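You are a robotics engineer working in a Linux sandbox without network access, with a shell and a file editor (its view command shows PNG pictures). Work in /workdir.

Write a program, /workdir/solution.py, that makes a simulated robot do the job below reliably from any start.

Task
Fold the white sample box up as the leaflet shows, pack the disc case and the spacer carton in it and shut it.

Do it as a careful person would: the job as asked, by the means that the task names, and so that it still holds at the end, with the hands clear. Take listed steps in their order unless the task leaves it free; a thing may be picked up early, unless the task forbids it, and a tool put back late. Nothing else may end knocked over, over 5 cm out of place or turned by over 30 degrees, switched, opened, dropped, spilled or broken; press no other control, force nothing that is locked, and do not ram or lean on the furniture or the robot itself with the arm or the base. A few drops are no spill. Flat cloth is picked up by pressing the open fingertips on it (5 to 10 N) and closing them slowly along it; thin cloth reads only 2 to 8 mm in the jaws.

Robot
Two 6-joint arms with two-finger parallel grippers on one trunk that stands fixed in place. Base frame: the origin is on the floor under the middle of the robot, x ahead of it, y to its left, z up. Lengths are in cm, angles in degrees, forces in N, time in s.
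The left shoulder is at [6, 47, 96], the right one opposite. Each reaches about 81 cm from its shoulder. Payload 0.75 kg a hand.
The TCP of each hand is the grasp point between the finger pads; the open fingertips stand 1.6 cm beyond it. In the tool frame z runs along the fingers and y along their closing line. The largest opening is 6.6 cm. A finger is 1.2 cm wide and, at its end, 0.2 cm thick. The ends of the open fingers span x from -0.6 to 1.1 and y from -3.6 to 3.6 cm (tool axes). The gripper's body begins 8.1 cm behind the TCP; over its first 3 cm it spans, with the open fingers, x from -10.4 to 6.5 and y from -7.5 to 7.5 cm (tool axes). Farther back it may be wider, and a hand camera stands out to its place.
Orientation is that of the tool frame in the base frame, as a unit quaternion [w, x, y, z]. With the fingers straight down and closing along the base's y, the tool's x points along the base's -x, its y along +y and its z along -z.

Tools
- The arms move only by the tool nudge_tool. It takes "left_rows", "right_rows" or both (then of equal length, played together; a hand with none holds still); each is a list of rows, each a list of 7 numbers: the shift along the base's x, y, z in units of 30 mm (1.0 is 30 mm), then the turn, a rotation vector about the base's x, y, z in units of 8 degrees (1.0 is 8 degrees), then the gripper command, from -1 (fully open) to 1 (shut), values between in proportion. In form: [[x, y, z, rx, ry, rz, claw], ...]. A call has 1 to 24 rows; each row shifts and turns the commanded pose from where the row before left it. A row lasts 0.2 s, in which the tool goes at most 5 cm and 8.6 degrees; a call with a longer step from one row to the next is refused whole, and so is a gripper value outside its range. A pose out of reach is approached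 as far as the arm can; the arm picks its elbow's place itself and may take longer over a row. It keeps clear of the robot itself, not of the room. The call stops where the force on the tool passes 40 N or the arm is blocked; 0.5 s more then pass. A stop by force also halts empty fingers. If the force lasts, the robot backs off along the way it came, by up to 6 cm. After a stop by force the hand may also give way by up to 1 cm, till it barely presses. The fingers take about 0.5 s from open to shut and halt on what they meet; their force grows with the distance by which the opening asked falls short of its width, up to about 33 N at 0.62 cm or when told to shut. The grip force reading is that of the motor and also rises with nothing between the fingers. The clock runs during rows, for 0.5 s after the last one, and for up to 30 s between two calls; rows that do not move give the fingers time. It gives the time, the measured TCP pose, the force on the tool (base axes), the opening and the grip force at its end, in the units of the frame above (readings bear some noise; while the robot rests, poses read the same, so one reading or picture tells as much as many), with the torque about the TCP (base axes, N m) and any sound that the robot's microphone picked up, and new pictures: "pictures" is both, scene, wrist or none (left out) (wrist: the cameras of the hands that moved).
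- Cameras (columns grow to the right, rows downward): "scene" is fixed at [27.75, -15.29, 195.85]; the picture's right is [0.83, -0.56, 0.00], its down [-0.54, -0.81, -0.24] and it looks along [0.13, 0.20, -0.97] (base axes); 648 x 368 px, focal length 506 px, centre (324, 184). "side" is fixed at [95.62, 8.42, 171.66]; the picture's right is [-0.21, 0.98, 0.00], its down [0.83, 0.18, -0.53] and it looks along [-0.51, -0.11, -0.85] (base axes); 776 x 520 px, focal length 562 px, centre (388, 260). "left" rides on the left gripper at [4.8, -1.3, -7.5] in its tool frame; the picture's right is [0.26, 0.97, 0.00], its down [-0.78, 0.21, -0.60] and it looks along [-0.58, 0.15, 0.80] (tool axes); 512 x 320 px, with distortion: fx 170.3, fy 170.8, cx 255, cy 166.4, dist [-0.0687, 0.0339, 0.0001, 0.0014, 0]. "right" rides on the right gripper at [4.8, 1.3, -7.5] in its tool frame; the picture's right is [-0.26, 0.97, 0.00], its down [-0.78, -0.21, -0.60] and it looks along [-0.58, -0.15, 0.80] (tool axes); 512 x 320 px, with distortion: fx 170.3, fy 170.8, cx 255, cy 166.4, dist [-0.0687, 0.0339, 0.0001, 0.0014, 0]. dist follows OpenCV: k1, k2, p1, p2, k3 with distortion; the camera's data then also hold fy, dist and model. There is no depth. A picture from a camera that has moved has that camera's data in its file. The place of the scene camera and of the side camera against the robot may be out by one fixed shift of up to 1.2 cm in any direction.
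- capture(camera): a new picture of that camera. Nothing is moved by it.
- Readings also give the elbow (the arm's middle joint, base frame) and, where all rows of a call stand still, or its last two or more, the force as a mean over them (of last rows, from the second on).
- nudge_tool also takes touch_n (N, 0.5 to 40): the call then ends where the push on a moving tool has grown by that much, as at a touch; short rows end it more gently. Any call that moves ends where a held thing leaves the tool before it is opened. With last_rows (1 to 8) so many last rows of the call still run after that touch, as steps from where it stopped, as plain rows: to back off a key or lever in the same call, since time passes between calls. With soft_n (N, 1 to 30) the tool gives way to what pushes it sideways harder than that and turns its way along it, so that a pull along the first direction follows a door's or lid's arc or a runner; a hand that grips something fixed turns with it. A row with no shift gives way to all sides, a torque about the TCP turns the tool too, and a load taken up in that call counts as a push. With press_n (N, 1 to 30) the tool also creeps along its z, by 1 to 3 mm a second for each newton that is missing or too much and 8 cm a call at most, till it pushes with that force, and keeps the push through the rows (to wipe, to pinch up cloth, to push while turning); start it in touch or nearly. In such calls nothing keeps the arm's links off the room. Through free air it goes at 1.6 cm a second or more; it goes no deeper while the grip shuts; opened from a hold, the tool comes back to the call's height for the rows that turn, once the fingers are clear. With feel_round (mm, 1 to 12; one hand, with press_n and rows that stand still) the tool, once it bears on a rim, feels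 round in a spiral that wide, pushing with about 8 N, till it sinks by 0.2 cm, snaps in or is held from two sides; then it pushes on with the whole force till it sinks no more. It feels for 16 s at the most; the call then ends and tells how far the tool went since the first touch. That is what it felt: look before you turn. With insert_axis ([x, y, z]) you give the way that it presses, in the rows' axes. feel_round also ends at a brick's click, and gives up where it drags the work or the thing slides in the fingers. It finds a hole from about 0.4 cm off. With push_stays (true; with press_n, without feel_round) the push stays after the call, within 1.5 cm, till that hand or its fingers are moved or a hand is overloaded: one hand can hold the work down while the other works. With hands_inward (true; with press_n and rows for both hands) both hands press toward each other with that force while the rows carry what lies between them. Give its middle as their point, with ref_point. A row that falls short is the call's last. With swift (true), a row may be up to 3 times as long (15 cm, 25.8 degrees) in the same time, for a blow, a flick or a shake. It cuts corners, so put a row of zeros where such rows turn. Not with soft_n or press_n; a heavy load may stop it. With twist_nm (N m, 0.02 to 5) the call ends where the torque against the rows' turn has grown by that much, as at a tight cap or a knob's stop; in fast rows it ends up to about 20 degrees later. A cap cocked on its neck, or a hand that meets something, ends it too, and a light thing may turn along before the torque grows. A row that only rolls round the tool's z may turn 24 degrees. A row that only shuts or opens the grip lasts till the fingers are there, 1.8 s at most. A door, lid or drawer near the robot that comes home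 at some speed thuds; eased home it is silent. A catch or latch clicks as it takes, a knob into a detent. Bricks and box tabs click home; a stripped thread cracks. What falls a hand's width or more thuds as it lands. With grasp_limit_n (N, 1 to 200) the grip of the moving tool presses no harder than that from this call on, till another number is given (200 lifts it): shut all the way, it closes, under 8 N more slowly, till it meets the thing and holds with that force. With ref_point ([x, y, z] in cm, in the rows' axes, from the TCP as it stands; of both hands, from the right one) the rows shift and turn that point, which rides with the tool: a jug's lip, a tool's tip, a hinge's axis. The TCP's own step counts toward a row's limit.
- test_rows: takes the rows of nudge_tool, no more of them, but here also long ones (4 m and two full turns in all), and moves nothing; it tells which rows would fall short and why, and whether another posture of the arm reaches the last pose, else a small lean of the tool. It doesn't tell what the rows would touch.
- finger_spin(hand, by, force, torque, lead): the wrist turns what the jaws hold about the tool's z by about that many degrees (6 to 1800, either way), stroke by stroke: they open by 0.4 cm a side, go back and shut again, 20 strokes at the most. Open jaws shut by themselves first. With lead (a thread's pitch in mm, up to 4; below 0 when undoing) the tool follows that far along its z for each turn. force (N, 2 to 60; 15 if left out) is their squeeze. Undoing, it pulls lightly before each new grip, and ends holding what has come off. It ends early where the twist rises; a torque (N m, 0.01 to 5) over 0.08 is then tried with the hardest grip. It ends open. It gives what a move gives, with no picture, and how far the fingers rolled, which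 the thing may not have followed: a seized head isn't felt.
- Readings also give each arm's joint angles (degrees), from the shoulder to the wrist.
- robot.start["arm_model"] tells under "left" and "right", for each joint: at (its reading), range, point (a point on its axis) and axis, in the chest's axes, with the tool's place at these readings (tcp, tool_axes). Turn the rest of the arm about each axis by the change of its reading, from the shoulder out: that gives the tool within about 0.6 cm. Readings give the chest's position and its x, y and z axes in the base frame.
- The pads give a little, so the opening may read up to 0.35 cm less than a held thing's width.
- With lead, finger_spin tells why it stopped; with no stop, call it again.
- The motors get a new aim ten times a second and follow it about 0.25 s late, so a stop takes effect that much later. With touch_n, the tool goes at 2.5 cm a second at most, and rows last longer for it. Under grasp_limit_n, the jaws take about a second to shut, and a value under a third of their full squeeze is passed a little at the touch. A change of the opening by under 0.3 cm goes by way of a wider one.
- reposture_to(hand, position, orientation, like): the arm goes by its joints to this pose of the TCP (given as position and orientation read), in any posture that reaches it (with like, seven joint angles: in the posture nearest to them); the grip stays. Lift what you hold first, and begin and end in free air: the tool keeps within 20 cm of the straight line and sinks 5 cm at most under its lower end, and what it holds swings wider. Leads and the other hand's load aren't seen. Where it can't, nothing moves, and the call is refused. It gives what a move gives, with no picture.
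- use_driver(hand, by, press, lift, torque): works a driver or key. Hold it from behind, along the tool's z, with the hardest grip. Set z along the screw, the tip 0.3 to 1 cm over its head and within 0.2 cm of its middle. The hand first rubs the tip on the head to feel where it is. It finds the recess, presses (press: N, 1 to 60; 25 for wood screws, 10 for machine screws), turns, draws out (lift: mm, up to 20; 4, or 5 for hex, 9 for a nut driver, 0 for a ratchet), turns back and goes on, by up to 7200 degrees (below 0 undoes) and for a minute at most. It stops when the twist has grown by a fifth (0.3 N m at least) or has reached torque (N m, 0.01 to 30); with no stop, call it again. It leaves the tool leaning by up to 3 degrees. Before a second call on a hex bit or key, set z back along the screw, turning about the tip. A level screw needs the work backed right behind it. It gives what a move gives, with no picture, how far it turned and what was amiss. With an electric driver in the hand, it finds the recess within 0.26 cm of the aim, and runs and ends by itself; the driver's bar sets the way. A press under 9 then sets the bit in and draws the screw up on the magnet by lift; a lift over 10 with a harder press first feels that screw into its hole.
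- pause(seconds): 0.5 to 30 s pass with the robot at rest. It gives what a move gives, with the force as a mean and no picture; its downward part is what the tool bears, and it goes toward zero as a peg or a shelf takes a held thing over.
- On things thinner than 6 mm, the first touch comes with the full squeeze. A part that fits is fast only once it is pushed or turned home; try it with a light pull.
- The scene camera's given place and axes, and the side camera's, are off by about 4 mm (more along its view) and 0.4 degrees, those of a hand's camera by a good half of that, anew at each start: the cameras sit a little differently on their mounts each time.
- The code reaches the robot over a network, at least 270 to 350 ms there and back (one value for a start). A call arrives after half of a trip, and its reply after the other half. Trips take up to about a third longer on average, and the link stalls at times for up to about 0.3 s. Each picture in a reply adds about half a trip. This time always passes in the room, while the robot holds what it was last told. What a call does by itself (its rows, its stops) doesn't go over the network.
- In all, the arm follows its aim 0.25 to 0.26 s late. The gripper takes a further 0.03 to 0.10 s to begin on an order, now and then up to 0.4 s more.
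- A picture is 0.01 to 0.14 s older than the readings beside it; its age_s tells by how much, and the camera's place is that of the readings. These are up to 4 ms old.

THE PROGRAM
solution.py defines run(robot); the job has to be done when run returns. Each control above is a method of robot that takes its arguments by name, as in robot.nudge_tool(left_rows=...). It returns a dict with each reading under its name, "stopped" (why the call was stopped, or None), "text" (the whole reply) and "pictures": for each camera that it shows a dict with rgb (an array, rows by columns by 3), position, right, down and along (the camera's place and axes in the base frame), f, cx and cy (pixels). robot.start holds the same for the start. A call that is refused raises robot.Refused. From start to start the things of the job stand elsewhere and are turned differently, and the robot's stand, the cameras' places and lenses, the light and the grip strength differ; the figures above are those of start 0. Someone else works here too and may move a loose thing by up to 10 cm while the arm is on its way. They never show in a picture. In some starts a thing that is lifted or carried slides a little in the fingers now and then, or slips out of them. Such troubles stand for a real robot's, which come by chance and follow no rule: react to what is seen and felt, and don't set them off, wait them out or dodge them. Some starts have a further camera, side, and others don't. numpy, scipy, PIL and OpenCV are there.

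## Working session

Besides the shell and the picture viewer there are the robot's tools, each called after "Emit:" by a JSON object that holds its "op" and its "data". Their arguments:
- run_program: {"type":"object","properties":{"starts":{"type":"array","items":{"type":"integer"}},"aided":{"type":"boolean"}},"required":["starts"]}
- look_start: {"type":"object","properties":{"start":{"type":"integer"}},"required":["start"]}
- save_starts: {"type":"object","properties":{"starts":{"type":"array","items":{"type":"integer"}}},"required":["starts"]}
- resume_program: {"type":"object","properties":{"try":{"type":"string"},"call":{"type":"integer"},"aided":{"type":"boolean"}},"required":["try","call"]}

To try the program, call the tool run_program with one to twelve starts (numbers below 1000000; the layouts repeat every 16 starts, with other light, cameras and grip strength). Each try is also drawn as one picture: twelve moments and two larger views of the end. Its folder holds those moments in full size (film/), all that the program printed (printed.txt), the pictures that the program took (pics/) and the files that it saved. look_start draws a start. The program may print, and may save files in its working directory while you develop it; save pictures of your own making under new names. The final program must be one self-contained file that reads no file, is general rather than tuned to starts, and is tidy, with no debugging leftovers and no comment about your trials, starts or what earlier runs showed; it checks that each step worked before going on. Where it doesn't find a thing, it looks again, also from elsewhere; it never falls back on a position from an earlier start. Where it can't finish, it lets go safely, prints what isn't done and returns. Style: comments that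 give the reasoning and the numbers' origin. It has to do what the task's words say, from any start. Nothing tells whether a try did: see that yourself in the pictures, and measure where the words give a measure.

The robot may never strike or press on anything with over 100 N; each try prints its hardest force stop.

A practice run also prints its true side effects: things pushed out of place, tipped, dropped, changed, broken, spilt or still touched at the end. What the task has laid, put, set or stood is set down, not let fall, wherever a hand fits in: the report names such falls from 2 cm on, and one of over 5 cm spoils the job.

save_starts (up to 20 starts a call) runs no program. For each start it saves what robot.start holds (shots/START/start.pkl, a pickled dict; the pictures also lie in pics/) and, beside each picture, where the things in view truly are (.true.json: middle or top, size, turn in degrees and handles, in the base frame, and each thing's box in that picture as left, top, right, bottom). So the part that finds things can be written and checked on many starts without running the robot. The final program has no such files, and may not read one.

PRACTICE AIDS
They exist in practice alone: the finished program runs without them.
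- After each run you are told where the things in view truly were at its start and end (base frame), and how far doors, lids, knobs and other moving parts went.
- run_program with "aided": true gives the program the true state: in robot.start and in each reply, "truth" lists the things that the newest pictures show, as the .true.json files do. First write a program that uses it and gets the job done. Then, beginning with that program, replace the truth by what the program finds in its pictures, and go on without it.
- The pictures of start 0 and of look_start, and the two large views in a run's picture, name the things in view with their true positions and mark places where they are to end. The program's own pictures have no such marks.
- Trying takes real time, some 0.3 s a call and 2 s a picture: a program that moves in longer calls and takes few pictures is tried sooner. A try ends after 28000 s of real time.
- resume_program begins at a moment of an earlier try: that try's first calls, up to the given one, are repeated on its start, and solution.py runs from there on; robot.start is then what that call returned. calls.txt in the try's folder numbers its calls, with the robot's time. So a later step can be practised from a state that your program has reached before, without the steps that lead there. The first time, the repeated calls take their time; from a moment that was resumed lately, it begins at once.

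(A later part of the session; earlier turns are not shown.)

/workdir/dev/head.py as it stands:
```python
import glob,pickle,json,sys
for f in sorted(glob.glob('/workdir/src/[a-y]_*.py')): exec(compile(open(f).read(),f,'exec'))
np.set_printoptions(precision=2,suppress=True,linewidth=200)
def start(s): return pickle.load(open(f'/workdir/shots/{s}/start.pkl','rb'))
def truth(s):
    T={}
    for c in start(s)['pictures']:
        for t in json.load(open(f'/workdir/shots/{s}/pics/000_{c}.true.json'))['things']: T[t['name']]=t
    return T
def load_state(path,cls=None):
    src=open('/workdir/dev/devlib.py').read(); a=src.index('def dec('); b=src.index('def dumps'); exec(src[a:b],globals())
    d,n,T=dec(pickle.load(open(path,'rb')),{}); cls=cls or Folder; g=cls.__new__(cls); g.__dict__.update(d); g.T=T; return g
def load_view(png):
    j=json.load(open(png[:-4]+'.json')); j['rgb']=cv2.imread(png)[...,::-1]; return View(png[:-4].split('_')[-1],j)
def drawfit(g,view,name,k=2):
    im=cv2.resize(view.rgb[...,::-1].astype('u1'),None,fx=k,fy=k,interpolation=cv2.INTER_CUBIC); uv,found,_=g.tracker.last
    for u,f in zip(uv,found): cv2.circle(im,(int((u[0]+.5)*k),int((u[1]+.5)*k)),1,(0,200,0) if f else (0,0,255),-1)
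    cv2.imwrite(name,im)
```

```bash
cd /workdir; cat src/e_rig.py src/f_plan.py
```

```text
# ---------------------------------------------------------------- moving

class Rig:
    """Both arms, the cameras and the tracker."""

    def __init__(self, robot):
        self.robot = robot
        self.arms = {hand: Arm(hand, robot.start) for hand in HANDS}
        self.tracker = Tracker(self.arms)
        self.reply = robot.start
        self.clicks = 0

    def take(self, reply):
        self.reply = reply
        self.clicks += sum(line.count("click") for line in reply["text"].splitlines() if line.startswith("heard"))
        for hand, arm in self.arms.items():
            arm.read(reply)
            self.tracker.age(hand)

    def resend(self, hand):
        """Gives a hand its aim anew. Rows are relative, and a stop puts the aims of both hands
        back to where the hands then are, which is known only to about a centimetre."""
        arm = self.arms[hand]
        p, R = arm.aim[:2]
        x, y, z, w = Rotation.from_matrix(R).as_quat().tolist()
        self.take(self.robot.reposture_to(hand=hand, position=(p - R @ TIP).tolist(), orientation=[w, x, y, z],
                                          like=np.insert(np.degrees(arm.q), 2, 0).tolist()))
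        arm.sure = not self.reply["stopped"]

    def aims(self, hand, way, step=2.0):
        """Aims along waypoints (place, axes, opening, load); None keeps a value as it is."""
        arm, aims = self.arms[hand], []
        for point in way:
            now = (*arm.target(), arm.opening, arm.load)
            p, R, opening, load = (b if a is None else a for a, b in zip([*point] + [None] * 4, now))
            spin = rotvec(R @ now[1].T)
            n = int(max(np.linalg.norm(p - now[0]) / step, np.degrees(np.linalg.norm(spin)) / min(7, 3.5 * step))) + 1
            for s in np.arange(1, n + 1) / n:
                q, _, spare = arm.ik(now[0] + s * (p - now[0]), turn(s * spin) @ now[1])
                q = arm.goal + (q - arm.error - arm.goal + np.pi) % (2 * np.pi) - np.pi
                if spare < 0:
                    raise Stopped("a pose is out of the %s arm's reach" % hand)
                aims.append(arm.lead_to(q, now[2] + s * (opening - now[2]), now[3] + s * (load - now[3])))
        return aims + arm.lead_to_rest()

    def play(self, hand, aims, carrying=False, **options):
        """Sends aims as rows. Fingers that fold a flap touch and leave it as if they had lost a
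        held thing; that stop is passed over unless the hand is carrying something."""
        arm = self.arms[hand]
        while aims:
            for each in HANDS:
                if not self.arms[each].sure:
                    self.resend(each)
            legs = [rows_between(*pair) for pair in zip([arm.aim] + aims, aims[:24])]
            ends = np.cumsum([len(leg) for leg in legs])
            n = np.searchsorted(ends, 24, "right")
            self.take(self.robot.nudge_tool(**{hand + "_rows": sum(legs[:n], [])}, **options))
            stop = self.reply["stopped"]
            if stop:
                for each in HANDS:
                    self.arms[each].sure = False
                if carrying or "left the tool" not in stop:
                    arm.stay()
                    raise Stopped(stop)
                row = re.search(r"row (\d+)", stop)
                n = np.clip(np.searchsorted(ends, int(row[1]) if row else 24) + 1, 1, n)
            arm.sure &= "out of reach" not in self.reply["text"]
            arm.aim, aims = aims[n - 1], aims[n:]

    def move(self, hand, *way, step=2.0, **options):
        self.play(hand, self.aims(hand, way, step), **options)

    def withdraw(self, hand, opening=None):
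        """Opens a hand a little and lifts it by 7 cm from wherever it has stopped."""
        arm = self.arms[hand]
        p, R = arm.pose()
        arm.opening = arm.gap
        self.move(hand, (p + 0.3 * EZ, R, min(OPEN, arm.gap + 1) if opening is None else opening, 0 * EZ), (), (p + 7 * EZ,))

    def settle(self, hand, p=None, R=None, within=0.13):
        """Brings a hand in free air to rest at its target."""
        arm = self.arms[hand]
        p0, R0 = arm.target()
        p, R = p0 if p is None else p, R0 if R is None else R
        if np.linalg.norm(p - p0) > 0.02 or np.linalg.norm(R - R0) > 0.002:
            self.move(hand, (p, R))
        for _ in range(3):
            if np.linalg.norm(arm.pose()[0] - p) < within:
                break
            arm.learn()
            arm.goal = arm.q.copy()
            self.move(hand, (p, R))

    def picture(self, camera):
        view = View(camera, self.robot.capture(camera=camera)["pictures"][camera])
        self.tracker.aim(view)
        return view

    def look(self, camera):
        view = self.picture(camera)
        if camera in HANDS and self.arms[camera].gap > OPEN - 0.05 and not self.arms[camera].load.any():
            self.tracker.find_fingers(view)
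        self.fit = self.tracker.update(view)
        return view


# ---------------------------------------------------------------- planning

# The gripper as balls: centre (tool axes, from the point between the fingertips) and radius.
BODY = np.array([(0, 4.9, -12, 2.8), (0, -4.9, -12, 2.8), (0, 0, -12.5, 3.2), (-8.3, 0, -12.9, 3.2),
                 (-4, 0, -14, 3), (4.4, 0, -9.8, 2.3), (0, 0, -17, 3.5), (0, 0, -22, 4)])
FINGERS = np.array([(0, s * 0.6 * r, z, r) for s in (1, -1) for z, r in ((-0.7, 0.6), (-3, 1.2), (-6.5, 1.9))])
RADII = np.r_[FINGERS[:, 3], BODY[:, 3], [3.8] * 6, 4.5]      # the last seven: forearm and elbow
IS_BODY = slice(len(FINGERS), len(FINGERS) + len(BODY))
DOWN = frame(-EZ, EY)


def hand_balls(p, R, gap):
    """Centres of the balls of fingers and gripper, for one pose or an array of them."""
    apart = np.r_[np.sign(FINGERS[:, 1]), np.zeros(len(BODY))][:, None] * EY / 2
    local = np.vstack([FINGERS, BODY])[:, :3] + apart * np.asarray(gap)[..., None, None]
    return p[..., None, :] + local @ np.swapaxes(R, -1, -2)


def arm_balls(hand, elbow):
    wrist = hand[..., -1:, :]
    return np.concatenate([hand, wrist + (elbow[..., None, :] - wrist) * np.arange(1, 8)[:, None] / 7], -2)


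def between(a, b):
    """The least clearance between two arms, each given as the centres of its balls."""
    distance = np.linalg.norm(a[..., :, None, :] - b[..., None, :, :], axis=-1)
    return (distance - RADII[:, None] - RADII).min((-1, -2))


class Solid:
    """A convex obstacle, as the planes (normal, offset) that bound it in its own frame."""

    def __init__(self, planes, centre=np.zeros(3), axes=np.eye(3)):
        planes = np.array(planes, float)
        planes /= np.linalg.norm(planes[:, :3], axis=1)[:, None]
        self.normals = planes[:, :3] @ axes.T
        self.offsets = planes[:, 3] + self.normals @ centre

    @classmethod
    def block(cls, size, centre, axes=np.eye(3)):
        return cls([(*(s * e), half) for e, half in zip(np.eye(3), vec(*size) / 2) for s in (1, -1)], centre, axes)

    def distance(self, points):
        return (points @ self.normals.T - self.offsets).max(-1)


# The robot's own platform, which carries the arms, and the column under it.
TRUNK = {"platform": Solid.block((60, 140, 8), vec(-10, 0, 88)), "column": Solid.block((22, 22, 84), vec(0, 0, 42))}


class Role:
    """The ways in which one hand could do its part of a step.

    Each way is a cost, its settings, and the poses (place, axes, opening) that it passes in the
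    box frame. Ways on which the gripper would meet the table or a standing panel are dropped.
    beside tells a helping hand which of the other hand's poses it has to keep clear of. A hand
    that presses down, on the flat blank or at its last pose, needs the table under its fingers.
    """

    def __init__(self, ways, angles, beside=slice(None, None, 2), hands=HANDS, presses=False):
        self.beside, self.hands = beside, hands
        p, R, gap = (np.array([[pose[i] for pose in poses] for _, _, poses in ways]) for i in range(3))
        balls, walls = hand_balls(p, R, gap), standing(angles)[::2]
        body, radii = balls[:, :, IS_BODY], RADII[IS_BODY]
        keep = np.flatnonzero((body[..., 2] - radii).min((1, 2)) > 0.6)
        keep = [i for i in keep if not len(walls) or (cdist(body[i].reshape(-1, 3), walls).min(1)
                                                      .reshape(-1, len(radii)) > radii + 0.3).all()]
        self.p, self.R, self.balls = p[keep], R[keep], balls[keep]
        self.pressed = self.p[..., 2] < 0.5
        self.pressed[:, -1] |= presses
        self.cost = np.array([ways[i][0] for i in keep], float)
        self.settings = [ways[i][1] for i in keep]


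class Planner(Rig):
    """Chooses hands and postures, and takes the hands there without meeting anything."""

    def __init__(self, robot):
        super().__init__(robot)
        self.solids = dict(TRUNK)
        self.table = None       # the part of its top that has been seen, as a Solid

    def clearance(self, balls, radii=RADII, ignore=()):
        return np.min([(solid.distance(balls) - radii).min(-1) for name, solid in self.solids.items() if name not in ignore], 0)

    def options(self, hand, role, box, least, ignore):
        """The ways that this hand can take with the box at that place: index, cost and balls."""
        arm, (B, c) = self.arms[hand], box
        q, elbow, reach = arm.ik(role.p @ B.T + c, B @ role.R)
        q = q - arm.error
        # The aim of a pressing shoulder leads by 0.05 radians; a straight wrist is singular.
        low, high = np.maximum(arm.limits[:, 0] + 0.12, [-9, -9, -9, -9, 0.3, -9]), arm.limits[:, 1] - [0.12, 0.05, 0.12, 0.12, 0.12, 0.12]
        # What is to spare, in cm.
        spare = np.minimum(reach - 0.7, (np.minimum(q - low, high - q) * [12, 24, 12, 12, 12, 12]).min(-1)).min(-1)
        index = np.flatnonzero((hand in role.hands) & (spare > least) & (np.abs(np.diff(q, axis=1)).max((1, 2), initial=0) < 2))
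        balls = arm_balls(role.balls[index] @ B.T + c, elbow[index])
        spare = np.minimum(spare[index], self.clearance(balls, ignore=ignore).min(-1, initial=99) - 0.8)
        over = -self.table.distance(balls[:, :, [0, 3]]).min(-1)
        spare = np.minimum(spare, np.where(role.pressed[index], over, 99).min(-1, initial=99))
        cost = role.cost[index] + 3 * np.exp(-spare / 2) + 0.2 * np.abs(q[index, :, 3]).mean(1)
        order = [i for i in np.argsort(cost) if spare[i] > least]
        return index[order], cost[order], balls[order]

    def plan(self, roles, box=None, least=0.0, ignore=()):
        """The cheapest (hand, settings) for each role, or None. One hand takes the first role. The
        other one takes the rest, and keeps still at each one's last pose while the first works."""
        box, found = box or self.tracker.box(), []
        for worker, helper in (HANDS, HANDS[::-1]):
            index, cost, balls = self.options(worker, roles[0], box, least, ignore)
            helps = [self.options(helper, role, box, least, ignore) for role in roles[1:] if len(index)]
            for i in range(min(len(index), 12 if helps else 1) if all(len(h[0]) for h in helps) else 0):
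                total, chosen = cost[i], [(worker, roles[0].settings[index[i]])]
                for role, (index2, cost2, balls2) in zip(roles[1:], helps):
                    apart = between(balls[i, None, role.beside], balls2[:60, -1:]).min(1)
                    costs = np.where(apart > 1.5, cost2[:60] + 3 * np.exp(1 - apart / 2), np.inf)
                    total += costs.min()
                    chosen.append((helper, role.settings[index2[costs.argmin()]]))
                if total < np.inf:
                    found.append((total, chosen))
        return min(found, key=lambda f: f[0])[1] if found else None

    def world(self, p=None, R=None, opening=None, load=None):
        """A waypoint given in the box frame, in the base frame."""
        B, c = self.tracker.box()
        return (None if p is None else c + B @ p, None if R is None else B @ R, opening, None if load is None else B @ load)

    def local(self, hand):
        B, c = self.tracker.box()
        p, R = self.arms[hand].pose()
        return (p - c) @ B, B.T @ R

    def go(self, hand, *way, **options):
        self.move(hand, *(self.world(*point) for point in way), **options)

    def balls(self, hand, q):
        arm = self.arms[hand]
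        p, R, _, points = arm.links(q + arm.error)
        return arm_balls(hand_balls(p, R, arm.gap), points[..., 2, :])

    def room(self, hand, route):
        """Along a route of postures, the clearance from solids, other arm, table and box."""
        arm, other = self.arms[hand], HANDS[hand == "left"]
        p, R = arm.links(route + arm.error)[:2]
        balls = self.balls(hand, route)
        points = np.concatenate([balls, p[:, None] + arm.held @ R.transpose(0, 2, 1)], 1)
        radii = np.r_[RADII, np.zeros(len(arm.held))]
        B, c = self.tracker.box()
        walls = cdist(((points - c) @ B).reshape(-1, 3), self.walls).min(1, initial=99).reshape(points.shape[:2])
        return np.array([self.clearance(points, radii), between(balls, self.balls(other, self.arms[other].q)) - 1.5,
                         (points[..., 2] - radii).min(1) - TABLE - 1.5, (walls - radii).min(1)])

    def travel(self, hand, p, R, opening=None):
        """Goes to a pose by the joints. Routes by way of two more postures are tried, shortest
        first, for one that passes everything by 2.5 cm, or near its ends by as much as they do."""
        arm = self.arms[hand]
        goal, _, reach = arm.ik(p, R)
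        if reach < 0:
            raise Stopped("a pose is out of the %s arm's reach" % hand)
        first, goal = arm.goal, goal - arm.error
        self.walls = standing(self.tracker.angles())[::2]
        ends = self.room(hand, np.array([first, goal])) - 0.4
        rng = self.tracker.rng
        lifts = [(0, 0), (0.06, 0), (0.12, 0), (0.25, 0), (0.45, 0.2), (0.7, 0.4), (0.5, 0.7), (1, 0.8)]
        detours = [np.tile(vec(0, -lift, tuck, 0, 0, 0), (2, 1)) for lift, tuck in lifts]
        detours += [size * (vec(0, -0.6, 0.3, 0, 0, 0) + vec(0.4, 0.3, 0.4, 0.3, 0.3, 0) * rng.standard_normal((2, 6)))
                    for size in np.linspace(0.2, 1.2, 250)]
        least = np.inf
        for detour in detours:
            corners = [first, first + detour[0], goal + detour[1], goal]
            route = np.vstack([np.linspace(a, b, int(np.abs(b - a).max() / 0.09) + 2)[1:]
                               for a, b in zip(corners, corners[1:]) if np.abs(b - a).max() > 0] or [goal])
            beyond = np.maximum(arm.limits[:, 0] - route, route - arm.limits[:, 1]).max()
            wanted = np.minimum(*(ends[:, [i]] + 5 * np.abs(route - q).max(1) for i, q in enumerate((first, goal)))).clip(None, 2.5)
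            lack = (wanted - self.room(hand, route)).max(1).clip(0).sum() + 50 * max(0, beyond)
            if lack < least:
                least, best = lack, route
            if not lack:
                break
        if least > 3:
            raise Failed("the %s hand finds no free way" % hand)
        self.lack = least
        opening = arm.opening if opening is None else opening
        self.play(hand, [arm.lead_to(q, opening, np.zeros(3)) for q in best] + arm.lead_to_rest(), carrying=len(arm.held) > 0)

    def park(self, *hands):
        """High beside its own shoulder, a hand is out of the cameras' and the other hand's way."""
        for hand in hands:
            arm = self.arms[hand]
            p = arm.shoulder + vec(21, -8 * np.sign(arm.shoulder[1]), 9)
            if np.linalg.norm(arm.pose()[0] - p) > 3:
                self.travel(hand, p, DOWN, OPEN)
```

```bash
cd /workdir; cat src/g_ways.py; cat dev/dry.py
```

```text
# ---------------------------------------------------------------- the hands' poses at the box

SIDES = ("left side", "right side")
EARS = tuple(f"{side} {end} ear" for end in ("back", "front") for side in ("left", "right"))
LID_FLAPS = ("tuck", "left wing", "right wing")
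HOVER = 7.0
LID_UP = 82     # how far the back wall and the lid are raised before packing; they sink back to about 45
HELD = 85       # a side is held at this angle while its ear is folded: past 92 the ear scrapes the blank
# For each kind of flap: its depth, where along its hinge it has that depth, and how far inside
# the hinge the planted fingertip stands (for the inner wall: on the narrow top of the wall).
EDGES = {"side": (5.11, np.arange(-7, 7.1, 1.75), 1.05), "inner": (4.94, (0,), 0.4),
         "wing": (4.32, np.arange(20.5, 28.6, 2), 1.2), "tuck": (4.31, np.arange(-6, 6.1, 2), 1.2)}


def edge_of(flap):
    return EDGES[flap.split()[-1]]


def straddle(flap, settings, inset, tilt, gap, lift=0.0):
    """The pose with one fingertip planted inset inside a flap's hinge, and the other one a gap
    away toward the flap, raised by the angle tilt."""
    along, lean, flip = settings
    _, hinge, out, _ = PANELS[flap]
    axis = cross(out, EZ)
    planted = hinge * (1 - np.abs(axis)) + along * np.abs(axis) - inset * out + (CARD / 2 + lift) * EZ
    R = rot(axis, tilt) @ rot(out, lean) @ frame(-EZ, flip * out)
    corner = 0.48 * R[:, 0] * -np.sign(R[2, 0]) if lean else 0      # a leaning tip stands on its corner
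    return planted + flip * R[:, 1] * gap / 2 - corner, R, gap


def straddle_role(flap, angles):
    _, spots, inset = edge_of(flap)
    stations = (inset, 0, OPEN, HOVER), (inset, 0, OPEN), (inset, 20, 6), (inset, 40, 5), (5.5, 0, OPEN), (5.5, 42, 4), (4, 42, 3)
    return Role([(0.1 * abs(along - np.mean(spots)) + 0.025 * lean ** 2, s, [straddle(flap, s, *at) for at in stations])
                 for along in spots for lean in (0, -8, 8, -15, 15) for flip in (1, -1) for s in [(along, lean, flip)]], angles)


def pinch_pose(settings, angles, lift=0.0):
    """The fingers on both faces of an upright flap, 2.2 cm down from its edge."""
    flap, along, lean, flip = settings
    (depth, _, _), (_, hinge, out, _), (M, t) = edge_of(flap), PANELS[flap], fold(angles)[flap]
    axis = np.abs(cross(out, EZ))
    p = M @ (hinge * (1 - axis) + along * axis + (depth - 2.2) * out) + t
    return p + lift * EZ, M @ rot(EZ, lean) @ frame(-out, flip * EZ)


def pinch_role(flaps, angles, presses=False):
    """Pinches near the box's middle come first; they keep 3 cm off the ends of a flap's edge."""
    ways = []
    for flap in flaps:
        middle = np.mean(edge_of(flap)[1])
        for along in middle + (vec(-2.5, 0, 2.5) if "wing" in flap else vec(-5, -2.5, 0, 2.5, 5)):
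            for s in [(flap, along, lean, flip) for lean in (0, -15, 15, -30, 30, -42, 42) for flip in (1, -1)]:
                poses = [(*pinch_pose(s, angles, lift), 3) for lift in (5, 0)]
                ways.append((abs(s[2]) / 20 + np.linalg.norm(poses[1][0]) / 8, s, poses))
    return Role(ways, angles, presses=presses)


def hold_role(spots, gap, angles):
    """Both fingertips pressed on the blank at one of the spots (x, y, cost)."""
    ways = []
    for x, y, cost in spots:
        for yaw in range(0, 360, 30):
            for lean in (0, -18, 18, -33, 33):
                R = rot(EZ, yaw) @ rot(EY, lean) @ DOWN
                p = vec(x, y, CARD + 0.48 * abs(R[2, 0]))
                fingers = hand_balls(p, R, gap)[:len(FINGERS)]
                if (cdist(fingers, standing(angles)).min(1, initial=9) > FINGERS[:, 3] + 0.5).all():
                    ways.append((cost + abs(lean) / 30, (p, R, gap), [(p + HOVER * EZ, R, gap), (p, R, gap)]))
    return Role(ways, angles, presses=True)


def against(point, normal, R, top):
    """The pose in which the shut fingers, tips near point, just touch a panel through that point
    from the side that its normal points to. The panel ends at the height top."""
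    corners = np.array([(x, y, 0) for x in (-0.48, 0.48) for y in (-0.24, 0.24)]) @ R.T
    flanks = np.array([(x, y, -1) for x in (-0.35, 0.22) for y in (-0.39, 0.39)]) @ R.T
    rims = corners + flanks * ((top - point[2] - corners[:, 2]) / flanks[:, 2]).clip(0)[:, None]
    return point - normal * (np.vstack([corners, rims]) @ normal).min(), R, 0.0


def ear_pose(ear, R, side, angle, lift=0.0):
    """The shut fingers on the outer face of an ear that is folded by angle."""
    M, t = fold({PANELS[ear][0]: side, ear: angle})[ear]
    _, hinge, out, _ = PANELS[ear]
    point, top = (M @ vec(np.sign(hinge[0]) * x, hinge[1] + 3.7 * out[1], 0) + t for x in (12.5, 14.07))
    p, R, gap = against(point, -M[:, 2], R, top[2])
    return p + lift * EZ, R, gap


def ear_role(ear, angles):
    ways = []
    for lean, toward in [(0, 0)] + [(lean, toward) for lean in (15, 28, 38) for toward in range(0, 360, 45)]:
        for yaw in range(0, 360, 60):
            R = rot(rot(EZ, toward) @ EX, lean) @ rot(EZ, yaw) @ DOWN
            stations = (-60, 4), (-60, 0), (0, 0), (45, 0), (90, 0), (150, 0), (70, 4)
            ways.append((lean / 12, R, [ear_pose(ear, R, HELD, *at) for at in stations]))
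    return Role(ways, angles)


def front_pose(settings, u, z, tilt, gap):
    """The outer fingertip u in front of the front wall's hinge at the height z, with the hand
    leaning outward by tilt, so that the inner fingertip is the higher one."""
    along, lean, flip = settings
    R = rot(EX, tilt) @ rot(EY, lean) @ frame(-EZ, flip * EY)
    return vec(along, -9.15 - u, z + 0.48 * abs(R[2, 0])) + flip * R[:, 1] * gap / 2, R, gap


def spoke(radius, angle, side=0.0):
    """A point (u, z) on the front wall's outer face, or side farther out, when it stands at angle."""
    c, s = np.cos(np.radians(angle)), np.sin(np.radians(angle))
    return radius * vec(c, s) + (CARD / 2 + side) * vec(s, -c) + vec(0, CARD / 2)


def front_pinch(settings, angle, lift=0.0):
    """The shut fingers on the standing inner wall, which is a handle on the front wall."""
    tilt = np.radians(0.75 * angle)
    u, z = spoke(5.78, angle, -CARD / 2) + 2.7 * vec(-np.sin(tilt), np.cos(tilt))
    return front_pose(settings, u, z + lift, -np.degrees(tilt), 0)


def front_lift(settings, angle):
    """The outer finger as a ramp under the front wall. Its face stands at 63 degrees, so up to
    that angle it carries the wall's end, and from there on the fingertip does."""
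    u, z = spoke(4.2, angle) if angle > 63 else spoke(5.9, angle) - np.interp(angle, (10, 45), (0.6, 1.7)) * vec(0.45, 0.89)
    return front_pose(settings, u, max(z, 0.35), 32, OPEN)


def front_roll(settings, angle):
    """The outer fingertip on the front wall, and the inner one on the inner wall when that has
    been rolled over by angle (180: home). The two hinges act like one between them. The front
    wall is kept short of upright at first, lest it get between sides that still lean outward."""
    front, lever = np.interp(angle, (130, 165), (84, 90)), np.interp(angle, (110, 150), (3.4, 4.0))
    c, s = np.cos(np.radians(angle)), np.sin(np.radians(angle))
    inner = spoke(5.55, front, -np.interp(angle, (140, 180), (0.35, 0.84))) + lever * vec(-s, c) + CARD / 2 * vec(c, s)
    tilt = np.interp(angle, (75, 85, 110, 130), (32, 27, 14, 0))
    u, z = spoke(inner[1] + (inner[0] - 0.5) * np.tan(np.radians(tilt)), front)
    gap = (u - inner[0]) / np.cos(np.radians(tilt))
    return front_pose(settings, u, inner[1] - gap * np.sin(np.radians(tilt)), tilt, gap)


def front_settings():
    """Only in the middle can the inner finger pass between the ears."""
    return [(abs(lean) / 8, (0, lean, flip)) for lean in (0, -10, 10, -20, 20) for flip in (1, -1)]


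def raise_role(angles):
    return Role([(cost, s, [front_pinch(s, 0, 5), front_pinch(s, 0), front_pinch(s, 20), front_pinch(s, 42)])
                 for cost, s in front_settings()], angles)


def front_role(angles):
    return Role([(cost, s, [front_pose(s, 7, HOVER, 32, OPEN), front_pose(s, 7, 0.4, 32, OPEN), front_lift(s, 45), front_lift(s, 90),
                            front_roll(s, 120), front_roll(s, 180), front_pose(s, 1, HOVER, 0, 3)]) for cost, s in front_settings()], angles)


def latch_role(angles):
    """The shut fingers on the top of the rolled wall, with their flat ends across it."""
    ways = []
    for x in (-7, -5.5, 5.5, 7):
        for lean in (0, 15, 28, 40):
            for across in (0, -15, 15):
                for flip in (1, -1):
                    R = rot(EX, across) @ rot(EY, lean * np.sign(x)) @ frame(-EZ, flip * EX)
                    p = vec(x, -8.7, 5.39 + 0.24 * abs(R[2, 1]) + 0.3 * abs(R[2, 0]))
                    ways.append((lean / 25 + abs(across) / 15, (p, R), [(p + 4 * EZ, R, 0), (p, R, 0)]))
    return Role(ways, angles, slice(-2, -1), presses=True)


def lid_angles(total):
    """Lifted by its far end, the lid bends mostly at the foot of the back wall."""
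    return {"back": 0.85 * total, "lid": 0.15 * total}


def lid_pinch(settings, total, lift=0.0):
    """The fingers on a wing of the lid when that has risen by total. The hand follows only part
    of the turn; the wing swivels between the pads."""
    wing, first, last, flip = settings
    M, t = fold({**lid_angles(total), wing: 90})[wing]
    R = rot(EX, first + (last - first) * total / LID_UP) @ frame(-EZ, flip * EX)
    return M @ vec(10.9 * PANELS[wing][2][0], 24.5, CARD / 2) + t + lift * M[:, 0] * PANELS[wing][2][0], R


def lift_role(angles):
    return Role([(abs(first) / 30 + abs(last - 25) / 20, s, [(*lid_pinch(s, *at), 3) for at in ((0, 5), (0, 0), (40, 0), (45, 4), (LID_UP, 0))])
                 for wing in LID_FLAPS[1:] for first in (0, -15, 15) for last in (15, 25, 35) for flip in (1, -1)
                 for s in [(wing, first, last, flip)]], angles)


def lid_push(settings, total, back=0.0):
    """The shut fingers behind the lid when that has turned by total, or so far back from there.

    While the lid overhangs, their flank pushes its end. Then their tips slide down to 6 cm from
    its hinge, which brings the back wall upright before the wings enter, and out again."""
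    x, R = settings
    M, t = fold({"back": min(total, 90), "lid": max(total - 90, 0)})["lid"]
    if total < 88:
        end = M @ vec(x, 31.6, 0) + t
        p = against(end - 3 * EZ, EY, R, end[2])[0] + back * EY
    else:
        along = np.interp(total, (90, 104, 114, 128, 143), (14, 9, 6.2, 6.2, 9.5))
        p = M @ vec(x, 14.27 + along, -back - np.abs(M[:, 2] @ R) @ (0.48, 0.24, 0)) + t
    return p, R, 0.0


def shut_role(angles):
    ways = []
    for x in (0, -4):
        for lean in (22, 32):
            for side in (0, -15):
                for yaw in (0, 90, 180, 270):
                    s = x, rot(EX, -lean) @ rot(EY, side) @ rot(EZ, -yaw) @ DOWN
                    ways.append((abs(x) / 8 + abs(side) / 15, s, [lid_push(s, *at) for at in ((35, 3), (60, 0), (90, 0), (130, 0), (150, 0), (175, 0))]))
    return Role(ways, angles, slice(None))


def steady_role(angles):
    """The shut fingers on top of the front wall, with the gripper outside the lid's sweep."""
    ways = []
    for x in (0, -4, 4):
        for lean in (15, 25, 35):
            for side in (0, -15):
                for yaw in (90, 270):
                    R = rot(EX, lean) @ rot(EY, side) @ rot(EZ, yaw) @ DOWN
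                    p = vec(x, -8.9, 5.39 + np.abs(R[2, :2]) @ (0.48, 0.24)) + 0.3 * np.sign(R[1, 0]) * R[:, 0] * [1, 1, 0]
                    if (np.hypot(*(hand_balls(p, R, 0)[IS_BODY, 1:] - (9.15, 5.27)).T) > RADII[IS_BODY] + 18.3).all():
                        ways.append((abs(x) / 8 + abs(side) / 15 + lean / 40, (p, R, 0.0), [(p + HOVER * EZ, R, 0), (p, R, 0)]))
    return Role(ways, angles, presses=True)


def grasp_pose(settings, lift=0.0):
    """The fingers across the middle of a thing that lies along x. The hand may lean only about
    the closing line, since both pads have to reach down its sides."""
    lean, spin = settings
    R = rot(EZ, spin) @ DOWN @ rot(EY, lean)
    return (0.75 + 0.48 * abs(R[2, 0]) + lift) * EZ, R


def grasp_role(leans, angles, spot=np.zeros(3), lift=4.0, hands=HANDS):
    return Role([(abs(lean) / 15, s, [(spot + p, R, OPEN) for p, R in (grasp_pose(s, lift), grasp_pose(s))])
                 for lean in leans for spin in (0, 180) for s in [(lean, spin)]], angles, hands=hands)


def make_roles():
    """For each step, in the leaflet's order, what it asks of one hand or of two."""
    angles, roles = dict.fromkeys(SIDES, 90), {}
    for side in SIDES:
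        roles[side] = [straddle_role(side, {**angles, side: 0})]
    for ear in EARS:
        roles[ear] = [ear_role(ear, angles), pinch_role([PANELS[ear][0]], angles, True)]
        angles[ear] = 85
    roles["inner"] = [straddle_role("inner", angles)]
    on_floor = hold_role([(x, y, abs(y - 3.5)) for x in (-2, 0, 2) for y in (2.5, 4, 5.5)], 2.0, angles)
    roles["raise"] = [raise_role(angles), on_floor]
    roles["front"] = [front_role(angles), on_floor, latch_role(angles)]
    angles.update(front=90, top=90, inner=90)
    for flap in LID_FLAPS:
        roles[flap] = [straddle_role(flap, angles)]
        angles[flap] = 95
    roles["back"] = [lift_role(angles), hold_role([(x, y, abs(y + 2) / 3) for x in (-3, 0, 3) for y in (-4, -2, 0)], 2.0, angles)]
    roles["lid"] = [shut_role(angles), steady_role(angles)]
    return roles
exec(open('/workdir/dev/head.py').read())
import time
class R: pass
LEAF={3:((42.1,51.7),-33),0:((51.7,46.5),-38)}
def make(s):
    r=R(); r.start=start(s); g=Packer(r); v=View('scene',r.start['pictures']['scene']); g.tracker.aim(v)
    T={**truth(s%16),**truth(s%16+16)}; b=T['white sample box']
    g.spot_table(v); g.tracker.put(rot(EZ,b['yaw']),vec(*b['centre'])); g.tracker.update(v); g.tracker.put(rot(EZ,b['yaw']),vec(*b['centre'])); g.tracker.x[2]=74
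    g.spot_leaflet(v); v2=View('side',r.start['pictures']['side']); g.spot_leaflet(v2)
    for it in g.items:
        t=T[it.name]; it.c=vec(*t['centre']); it.R=rot(EZ,t['yaw']); g.solids[it.name]=Solid.block(it.size,it.c,it.R)
    return g
def setang(g,step):
    A={'raise':{'front':20},'front':dict(front=90,top=90,inner=90),'back':dict(back=40)}.get(step,{step:90} if step in HINGES else {})
    for k,v in A.items(): g.tracker.expect(k,v,1)
if __name__=='__main__':
  for s in map(int,sys.argv[2:]):
    g=make(s); t=time.time(); o='%d leaf %.1f %s walls %d:'%(s,g.leaflet_score,g.leaflet[0][:2].round(),sum('wall' in k for k in g.solids))
    if sys.argv[1]=='noitems': [g.solids.pop(it.name) for it in g.items]
    if not g.plan(g.roles[g.todo[0]]): g.todo[:2]=g.todo[1::-1]
    while g.todo:
        step=g.todo[0]
        if not g.plan(g.roles[step]):
            place=g.handles() and g.find_place(list(g.todo),pinch_role(g.handles(),g.tracker.angles()))
            if not place: o+=' FAIL '+step; break
            g.tracker.put(*place[0][-1]); o+=' [%s: %s %.0f,%.0f,%.0f n%d]'%(step,place[1][0],*g.tracker.x[:2],np.degrees(g.tracker.x[3]),g.found)
        setang(g,step); g.todo.pop(0)
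    print(o,'%.0fs'%(time.time()-t),[[len(g.grasps(it,h,LEANS)) for h in HANDS] for it in g.items],flush=True)
```

```bash
cd /workdir; cat src/i_fold.py
```

```text
# ---------------------------------------------------------------- folding

PRESS = 24.0     # a planted fingertip holds about half of this sideways


def peak_for(rest):
    """A crease springs back to five eighths of the angle that it was bent to, less 4 degrees. Its
    friction also keeps it at any angle up to 15 degrees short of that."""
    return (rest + 4) / 0.625


class Folder(Finder):
    """The steps that fold the blank."""

    def __init__(self, robot):
        super().__init__(robot)
        self.roles = make_roles()
        self.todo = list(self.roles)
        self.set = {}       # the angles to which flaps have sprung back

    def choose(self, step):
        """Hands and settings for a step. If none will do, the box is moved to where some will."""
        for _ in range(4):
            plan = self.plan(self.roles[step])
            if plan:
                self.park(*(hand for hand in HANDS if hand not in dict(plan)))
                return plan
            self.relocate([step] + [other for other in self.todo if other != step and other in self.roles])
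        raise Failed("no hand reaches the %s" % step)

    def handles(self):
        return [flap for flap in SIDES + LID_FLAPS if self.tracker.angles()[flap] > 60]

    def find_place(self, steps, pinch):
        """The nearest place to which the box can be drawn and where most of the next steps can be
        done: the boxes on the way there, the hand and the settings of its pinch."""
        B, c = self.tracker.box()
        outline = marks(fold(self.tracker.angles()))[0][::3]
        footing = np.array([(x, y, 0) for x in (-4, 4) for y in (0, 12)])

        def room(box):
            return min(self.clearance(outline @ box[0].T + box[1], 0) - 2, -self.table.distance(footing @ box[0].T + box[1]).max())

        moves = [(x, y, yaw) for x in range(-24, 25, 2) for y in range(-30, 31, 2) for yaw in range(-63, 64, 7)]
        least, best, most = min(0, room((B, c)) - 0.01), None, 0
        for x, y, yaw in sorted(moves, key=lambda m: np.hypot(np.hypot(m[0], m[1]), 0.3 * m[2])):
            end = rot(EZ, yaw) @ B, c + vec(x, y, 0)
            if not (26 < end[1][0] < 56 and abs(end[1][1]) < 25) or room(end) < 0:
                continue
            if not all(self.plan(self.roles[step], end, 1.0) for step in steps[most::-1]):
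                continue
            way = [(rot(EZ, s * yaw) @ B, c + s * vec(x, y, 0)) for s in np.linspace(0, 1, 8)]
            if min(map(room, way)) < least:
                continue
            pinches = []
            for hand in HANDS:
                costs = np.full((len(way), len(pinch.cost)), np.inf)
                for row, box in zip(costs, way):
                    index, cost, _ = self.options(hand, pinch, box, 0, ())
                    row[index] = cost
                pinches.append((costs.max(0).min(), hand, costs.max(0).argmin()))
            cost, hand, index = min(pinches)
            if cost < np.inf:
                best, most = (way, hand, pinch.settings[index]), most + 1
                while most < len(steps) and self.plan(self.roles[steps[most]], end, 1.0):
                    most += 1
                if most == len(steps):
                    break
        self.found = most
        return best

    def relocate(self, steps):
        """Draws the box over the table by one of its upright flaps."""
        place = self.handles() and self.find_place(steps, pinch_role(self.handles(), self.tracker.angles()))
        if not place:
            raise Failed("the box cannot be brought to where a hand reaches the %s" % steps[0])
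        way, hand, settings = place
        self.park(HANDS[hand == "left"])
        p, R = self.pinch(hand, settings)
        self.move(hand, *((c + B @ (p + 0.1 * EZ), B @ R) for B, c in way), step=1)
        self.settle(hand, within=0.3)
        self.note("drawn", hand, self.found)
        self.tracker.put(*way[-1])
        self.unpinch(hand, settings)
        self.measure(hand, {settings[0]: (self.tracker.angles()[settings[0]], 3)}, 1.5)

    def pinch(self, hand, settings):
        angles = self.tracker.angles()
        self.approach(hand, *pinch_pose(settings, angles, 5), 3.5)
        self.go(hand, pinch_pose(settings, angles), (None, None, 0), (), (), (), grasp_limit_n=25)
        if not 0.05 < self.arms[hand].gap < 0.6:
            raise Stopped("the fingers missed the %s" % settings[0])
        return pinch_pose(settings, angles)

    def unpinch(self, hand, settings):
        """Leaves a flap as far folded as it will stay; its friction keeps it where it is left."""
        flap, angles = settings[0], self.tracker.angles()
        if self.set.get(flap, 0) > 75:
            angles[flap] = 89 if flap in SIDES else self.set[flap]
            self.go(hand, (*pinch_pose(settings, angles), None, 0 * EZ), (), step=0.3)
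            self.tracker.expect(flap, angles[flap], 2)
        self.go(hand, (*pinch_pose(settings, angles), 3.5), (), pinch_pose(settings, angles, 5))

    def approach(self, hand, p, R, opening):
        """Takes a hand to a pose in free air by the box, and corrects it by its own camera."""
        if np.linalg.norm(self.local(hand)[0] - p) > 3 or np.trace(self.local(hand)[1].T @ R) < 2.8:
            self.travel(hand, *self.world(p, R)[:2], opening)
        self.go(hand, (p, R, opening))
        self.sight(hand, p, R)

    def sight(self, hand, p, R):
        for _ in range(3):
            self.settle(hand, *self.world(p, R)[:2])
            self.look(hand)
            if np.linalg.norm(self.local(hand)[0] - p) < 0.35:
                break

    def measure(self, hand, guesses, slid=0.5):
        """Finds the box again, and the angles of hinges given as name: (guess, spread)."""
        self.tracker.disturb(slid, 3 * slid)
        for hinge, (guess, spread) in guesses.items():
            self.tracker.expect(hinge, guess, spread)
        if slid > 0.6:
            self.look("scene")
        view = self.look(hand)
        for hinge, (guess, spread) in guesses.items():
            self.tracker.scan(view, hinge, guess, spread)

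    def bent(self, flap):
        angles = self.tracker.angles()
        return angles[flap] + (angles["top"] if flap == "inner" else 0)

    def guess(self, flap, angle, spread):
        if flap == "inner":
            return {"inner": (angle, spread)}
        return {flap: (angle, spread)}

    def level(self, hand, flap, pose, tilt):
        """Rolls the pressed hand until the outer fingertip only just bears on the table. The
        torque about the TCP tells how the load is shared. Returns the tilt that was found."""
        arm, axis = self.arms[hand], self.tracker.box()[0] @ cross(PANELS[flap][2], EZ)
        below = False       # whether the outer tip has been felt to bear
        for _ in range(14):
            outer = 0.5 + 100 * axis @ self.reply[hand + "_moment"] / (PRESS * arm.gap)
            below |= outer > 0.3
            if below and outer < 0.3 or tilt < -7:
                break
            tilt += (0.5 if outer > 0.75 else 0.25) if below else -0.7
            self.go(hand, pose(tilt), ())
        return tilt

    def stroke(self, hand, flap, settings, grip):
        """Plants one fingertip inside the hinge, nips the flap's edge with the other one and rolls
        the hand over the planted tip. Only friction carries the edge. It is scarcest at 14 to 17
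        degrees, where the crease begins to yield, so the hand goes slowly there; what little set a
        slipped stroke leaves lets the next one get the fingertip under the edge."""
        arm, (depth, _, inset), angle = self.arms[hand], edge_of(flap), self.bent(flap)
        inset += 0.85 * (flap == "inner" and angle > 6)     # now on the front wall, so that both hinges bend
        span = inset + depth * np.cos(np.radians(angle))
        tilt, wide = -3 if angle < 6 else -0.5, min(OPEN, span + 0.6 + angle / 30)
        grip = np.interp(angle, (6, 25), (grip, 7))

        def pose(tilt, gap=wide, lift=0.0):
            return straddle(flap, settings, inset, tilt, gap, lift)[:2]

        self.approach(hand, *pose(tilt, wide, 1.5 + depth * np.sin(np.radians(angle))), wide)
        self.sight(hand, *pose(tilt, wide, 0.8))
        self.go(hand, pose(tilt), (None, None, None, -np.interp(angle, (6, 25), (PRESS, 14)) * EZ), (), step=0.4)
        if angle < 6:
            tilt = self.level(hand, flap, pose, tilt)
        self.go(hand, (None, None, span - 1.5), pose(tilt, (span + wide) / 2), pose(tilt, span), (), (), (),
                grasp_limit_n=5 if angle < 6 else grip)
        gap, peak = min(span, arm.gap + 0.1), 0
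        self.note("shut", hand, span)
        if angle > 6 or arm.gap > span - 0.8:
            # From about 30 degrees on the edge slides up the finger as the jaws shut.
            while angle > 22 and gap > 1.3 and arm.gap < arm.opening + 0.5:
                gap = max(1.2, min(gap, arm.gap) - 1.2)
                self.go(hand, (*pose(0, gap + 0.6), gap + 0.6), (*pose(0, gap), gap), (), ())
                self.note("gap", hand, gap)
            gap = min(span, arm.gap + 0.1)
            self.go(hand, pose(tilt + 1, gap), pose(tilt + 2.5, gap))
            slow = np.r_[2.5, 2.5, 4, 6, 8, np.arange(10, 18, 0.7)] if angle < 6 else vec(5, 8, 12, 17)
            for tilts in (tilt + slow, (19, 22, 25, 28), (31, 34, 37, 40)):
                self.go(hand, *(pose(t, gap * (1 - 0.05 * (t / 33) ** 2)) for t in tilts), grasp_limit_n=grip)
                self.note("tilt", hand, tilts[-1])
                tilt = tilts[-1]
                if gap > 2 and self.reply[hand + "_grip_force"] < 3:
                    break
                peak = 120 if gap < 2 else angle + 1.2 * tilt
        gap = arm.gap
        if gap < 2:
            self.go(hand, pose(0, gap), step=1)
            tilt = 0
        self.go(hand, (*pose(tilt, gap), None, 0 * EZ), (*pose(tilt, gap, 0.3), gap + 0.5), (*pose(tilt, gap + 1, 1), min(OPEN, gap + 1.5)),
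                (*pose(tilt, OPEN, 2.5), OPEN), pose(0, OPEN, 5.5))
        rest = max(angle, 0.625 * peak - 9 * (1 + 0.5 * (flap == "inner")))
        self.measure(hand, self.guess(flap, rest, 8), 1.0 if peak > 90 else 0.4)

    def overbend(self, hand, flap, settings, peak, seconds=8):
        """Plants one fingertip as far inside the hinge as the jaws allow, and with the other one
        presses the standing flap down toward it. The lever is two thirds of that inset, which
        keeps the hand's tilt under 42 degrees."""
        depth, angle = edge_of(flap)[0], self.bent(flap)
        double = flap == "inner"        # its two hinges act like one between them, above the board
        shift, rise = (0.35, 0.35) if double else (0, 0)
        inset = min(5.0 if double else 5.6, 6.1 - (depth + shift) * np.cos(np.radians(angle)))
        lever, inward = 0.67 * inset - CARD / 2 - rise, -PANELS[flap][2]
        if inset < depth - 0.3:         # the flap's edge would meet the planted finger
            peak = min(peak, 157)

        def pose(tilt, gap, lift=0.0):
            return straddle(flap, settings, inset + shift, tilt, gap, lift)

        self.approach(hand, *pose(3, OPEN, 6.2))
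        self.go(hand, pose(3, OPEN, 0.7))
        self.go(hand, pose(3, OPEN), (None, None, None, -18 * EZ), step=0.4)
        way = []
        for theta in np.radians(np.arange(peak, angle, -6)[::-1]):
            side = CARD / 2 + rise
            x, z = inset + lever * np.cos(theta) + side * np.sin(theta), rise + lever * np.sin(theta) - side * np.cos(theta) - CARD / 2
            help_ = 2 * np.sin(theta) * np.clip((np.degrees(theta) - angle) / 40, 0, 1)
            way.append((*pose(np.degrees(np.arctan2(z, x)), np.hypot(x, z)), help_ * inward - 18 * EZ))
        self.go(hand, *way, (), step=1, grasp_limit_n=200)
        self.note("over", hand, peak)
        self.take(self.robot.pause(seconds=seconds))
        self.note("held", hand, peak)
        self.go(hand, *((*point[:3], -10 * EZ) for point in way[::-2]), (None, None, None, 0 * EZ), step=1)
        self.go(hand, pose(20, 6.2, 1), pose(3, OPEN, 3), pose(3, OPEN, 6.2), (pose(3, OPEN, 6.5)[0] + 3 * inward,))
        # A side that is laid right over swings its ears outward, as they meet the blank.
        ears = {ear: (np.interp(peak, (140, 165), (0, -35)), 10) for ear in EARS if PANELS[ear][0] == flap}
        self.measure(hand, {**self.guess(flap, max(angle, 0.625 * peak - 9 * (1 + double)), 6), **ears}, 1.0)

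    def crease(self, flap, goal, within=4):
        """Bends a flap that lies flat until it stays at the angle goal."""
        extra = 0
        for attempt in range(12):
            angle = self.set[flap] = self.bent(flap)
            if angle > goal - within:
                return
            (hand, settings), = self.choose(flap)
            try:
                if angle < 50:
                    self.stroke(hand, flap, settings, (12, 11, 13, 10)[attempt % 4])
                else:
                    self.overbend(hand, flap, settings, min(178, peak_for(goal) + 8 + 12 * (flap == "inner") + extra))
                    extra += min(4, goal - self.bent(flap))
            except Stopped:
                self.withdraw(hand)
                self.measure(hand, self.guess(flap, angle + 10, 15), 1.5)
        raise Failed("the %s would not stay folded" % flap)

    def hold(self, hand, p, R, gap):
        """Presses the blank to the table with both fingertips."""
        self.approach(hand, p + HOVER * EZ, R, gap)
        self.go(hand, (p + 0.7 * EZ,))
        self.go(hand, (p,), (None, None, None, -14 * EZ), step=0.4)

    def let_go(self, hand):
        self.go(hand, (None, None, None, 0 * EZ), (self.local(hand)[0] + HOVER * EZ,))

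    def push(self, hand, poses, limit=6.0):
        """Follows poses against a resistance. The arm gives way by up to a centimetre for 3 N, so
        the force that it is missing is added as it goes, up to limit."""
        arm = self.arms[hand]
        for pose in poses:
            J = arm.fk(arm.q)[2][:3]
            miss = (arm.target()[0] - arm.pose()[0]) * [1, 1, 0]
            load = arm.load + 0.7 * np.linalg.solve(J / STIFFNESS @ J.T, miss)
            self.move(hand, (*self.world(*pose)[:3], load * min(1, limit / (np.linalg.norm(load) + 1e-9))), step=1)
            self.note("push", hand, np.linalg.norm(arm.load))

    def fold_ear(self, ear, goal=89):
        """One hand pinches the side and presses it down while the other one pushes the ear round."""
        (hand, R), (holder, settings) = self.choose(ear)
        side, peak = PANELS[ear][0], peak_for(goal) + 6
        if self.in_way(hand, holder, pinch_pose(settings, self.tracker.angles())):
            self.park(hand)
        self.pinch(holder, settings)
        self.go(holder, pinch_pose(settings, {side: HELD}), (None, None, None, -12 * EZ), step=0.3)
        self.tracker.expect(side, HELD, 3)
        for _ in range(3):
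            angle = self.tracker.angles()[ear]
            angle = -62 if angle < 20 else angle - 25
            self.approach(hand, *ear_pose(ear, R, HELD, angle, 3.5))
            self.go(hand, *(ear_pose(ear, R, HELD, a) for a in np.arange(angle, 135, 12)))
            self.push(hand, [ear_pose(ear, R, HELD, peak)] * 3, 3)
            self.go(hand, *((*ear_pose(ear, R, HELD, a), 0 * EZ) for a in np.arange(peak, 62, -15)), ear_pose(ear, R, HELD, 65, 4))
            self.measure(hand, {ear: (goal, 7), side: (HELD, 3)}, 0.2)
            if self.tracker.angles()[ear] > goal - 7:
                break
            peak = min(165, peak + goal - self.tracker.angles()[ear])
        else:
            raise Failed("the %s would not stay folded" % ear)
        self.unpinch(holder, settings)

    def in_way(self, hand, holder, spot):
        arm = self.arms[holder]
        q = arm.ik(*self.world(*spot)[:2])[0] - arm.error
        return between(self.balls(hand, self.arms[hand].q), self.balls(holder, q)) < 9

    def brace(self, step):
        """Chooses both hands for a step and has the second one hold the floor down."""
        (hand, settings), (holder, spot), *rest = self.choose(step)
        if not self.arms[holder].load.any() or np.linalg.norm(self.local(holder)[0] - spot[0]) > 1 or np.trace(self.local(holder)[1].T @ spot[1]) < 2.9:
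            for each in HANDS:
                if self.arms[each].load.any():
                    self.let_go(each)
            if self.in_way(hand, holder, spot):
                self.park(hand)
            self.hold(holder, *spot)
        return hand, settings, *rest

    def raise_front(self):
        """Lifts the front wall by the inner wall, so that it stays ajar and a fingertip gets under it."""
        hand, settings = self.brace("raise")
        angle = self.tracker.angles()["front"]
        self.approach(hand, *front_pinch(settings, angle, 4.5)[:2], 4)
        self.go(hand, (*front_pinch(settings, angle)[:2], 4), (None, None, 0), (), (), (), grasp_limit_n=20)
        self.note("pinched", hand, 0)
        self.go(hand, *(front_pinch(settings, a) for a in np.linspace(angle, 42, 8)), step=0.5)
        self.note("raised", hand, 50)
        self.take(self.robot.pause(seconds=4))
        self.go(hand, *(front_pinch(settings, a) for a in (34, 26, 18)), (None, None, 4), (), (*front_pinch(settings, 18, 4.5)[:2], OPEN))
        self.measure(hand, {"front": (20, 5), "inner": (self.tracker.angles()["inner"] - 5, 5)}, 0.2)

    def lock_front(self):
        """Raises the front wall with the outer finger, then rolls the inner wall over the ears
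        with the inner finger and squeezes its tabs into the slots."""
        hand, settings, (helper, (top, R)) = self.brace("front")
        clicks = self.clicks
        angle = self.tracker.angles()["front"]
        u, z = spoke(5.9, angle)
        self.approach(hand, *front_pose(settings, u + 1.2, z + HOVER, 32, OPEN))
        self.go(hand, front_pose(settings, u + 1.2, max(z - 0.8, 0.5), 32, OPEN))
        self.settle(hand)
        self.note("beside", hand, 0)
        self.go(hand, *(front_lift(settings, a) for a in np.arange(angle - 5, 70, 6)), step=0.7, grasp_limit_n=25)
        self.note("lift", hand, 70)
        self.push(hand, [front_lift(settings, a) for a in (76, 82, 84, 84)], 4)
        self.push(hand, [front_roll(settings, a) for a in (70, 85, 100, 110, 120, 130, 140, 150, 160, 170, 180)], 4)
        self.go(hand, (None, None, 0), (), (), ())
        self.note("squeezed", hand, 0)
        for hinge, angle in (("front", 90), ("top", 55), ("inner", 124)):
            self.tracker.expect(hinge, angle, 1)
        self.let_go(helper)
        self.approach(helper, top + 3.5 * EZ, R, 0)
        self.go(helper, (top + 0.8 * EZ,))
        self.go(helper, (top,))
        # The inner wall only slides down while the jaws ease off. A light press brings its tabs
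        # to the floor, the squeeze then draws them over the slots, and a hard press snaps them in.
        for press in (27, 30, 32):
            self.go(helper, (None, None, None, -15 * EZ), (), step=0.3)
            self.go(hand, (None, None, 1.02), (), (), (None, None, 1.35), ())
            self.note("open", hand, 1.35)
            self.arms[hand].goal = self.arms[hand].q.copy()
            self.go(hand, (front_roll(settings, 180)[0], None, 1.35), (None, None, 0), (), (), (), grasp_limit_n=200)
            self.note("squeezed", hand, 0)
            self.go(helper, (None, None, None, -press * EZ), ())
            self.note("pressed", helper, press)
            self.go(hand, (None, None, 1.02), (), (), (None, None, 1.35), ())
            self.note("open", hand, 1.35)
            if self.clicks > clicks:
                break
        self.let_go(helper)
        p, R, _ = front_roll(settings, 180)
        self.go(hand, (p, R, None, 0 * EZ), (p, R, 2.6), (), (p + 6 * EZ,), (None, None, OPEN))
        if self.clicks == clicks:
            self.measure(hand, {"front": (52, 8), "top": (30, 8), "inner": (88, 8)}, 0.6)
            return False
        for hinge in ("front", "top", "inner", *SIDES, *EARS[2:]):
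            self.tracker.expect(hinge, 90, 0.7)
        self.measure(hand, {}, 0.6)
        return True
```

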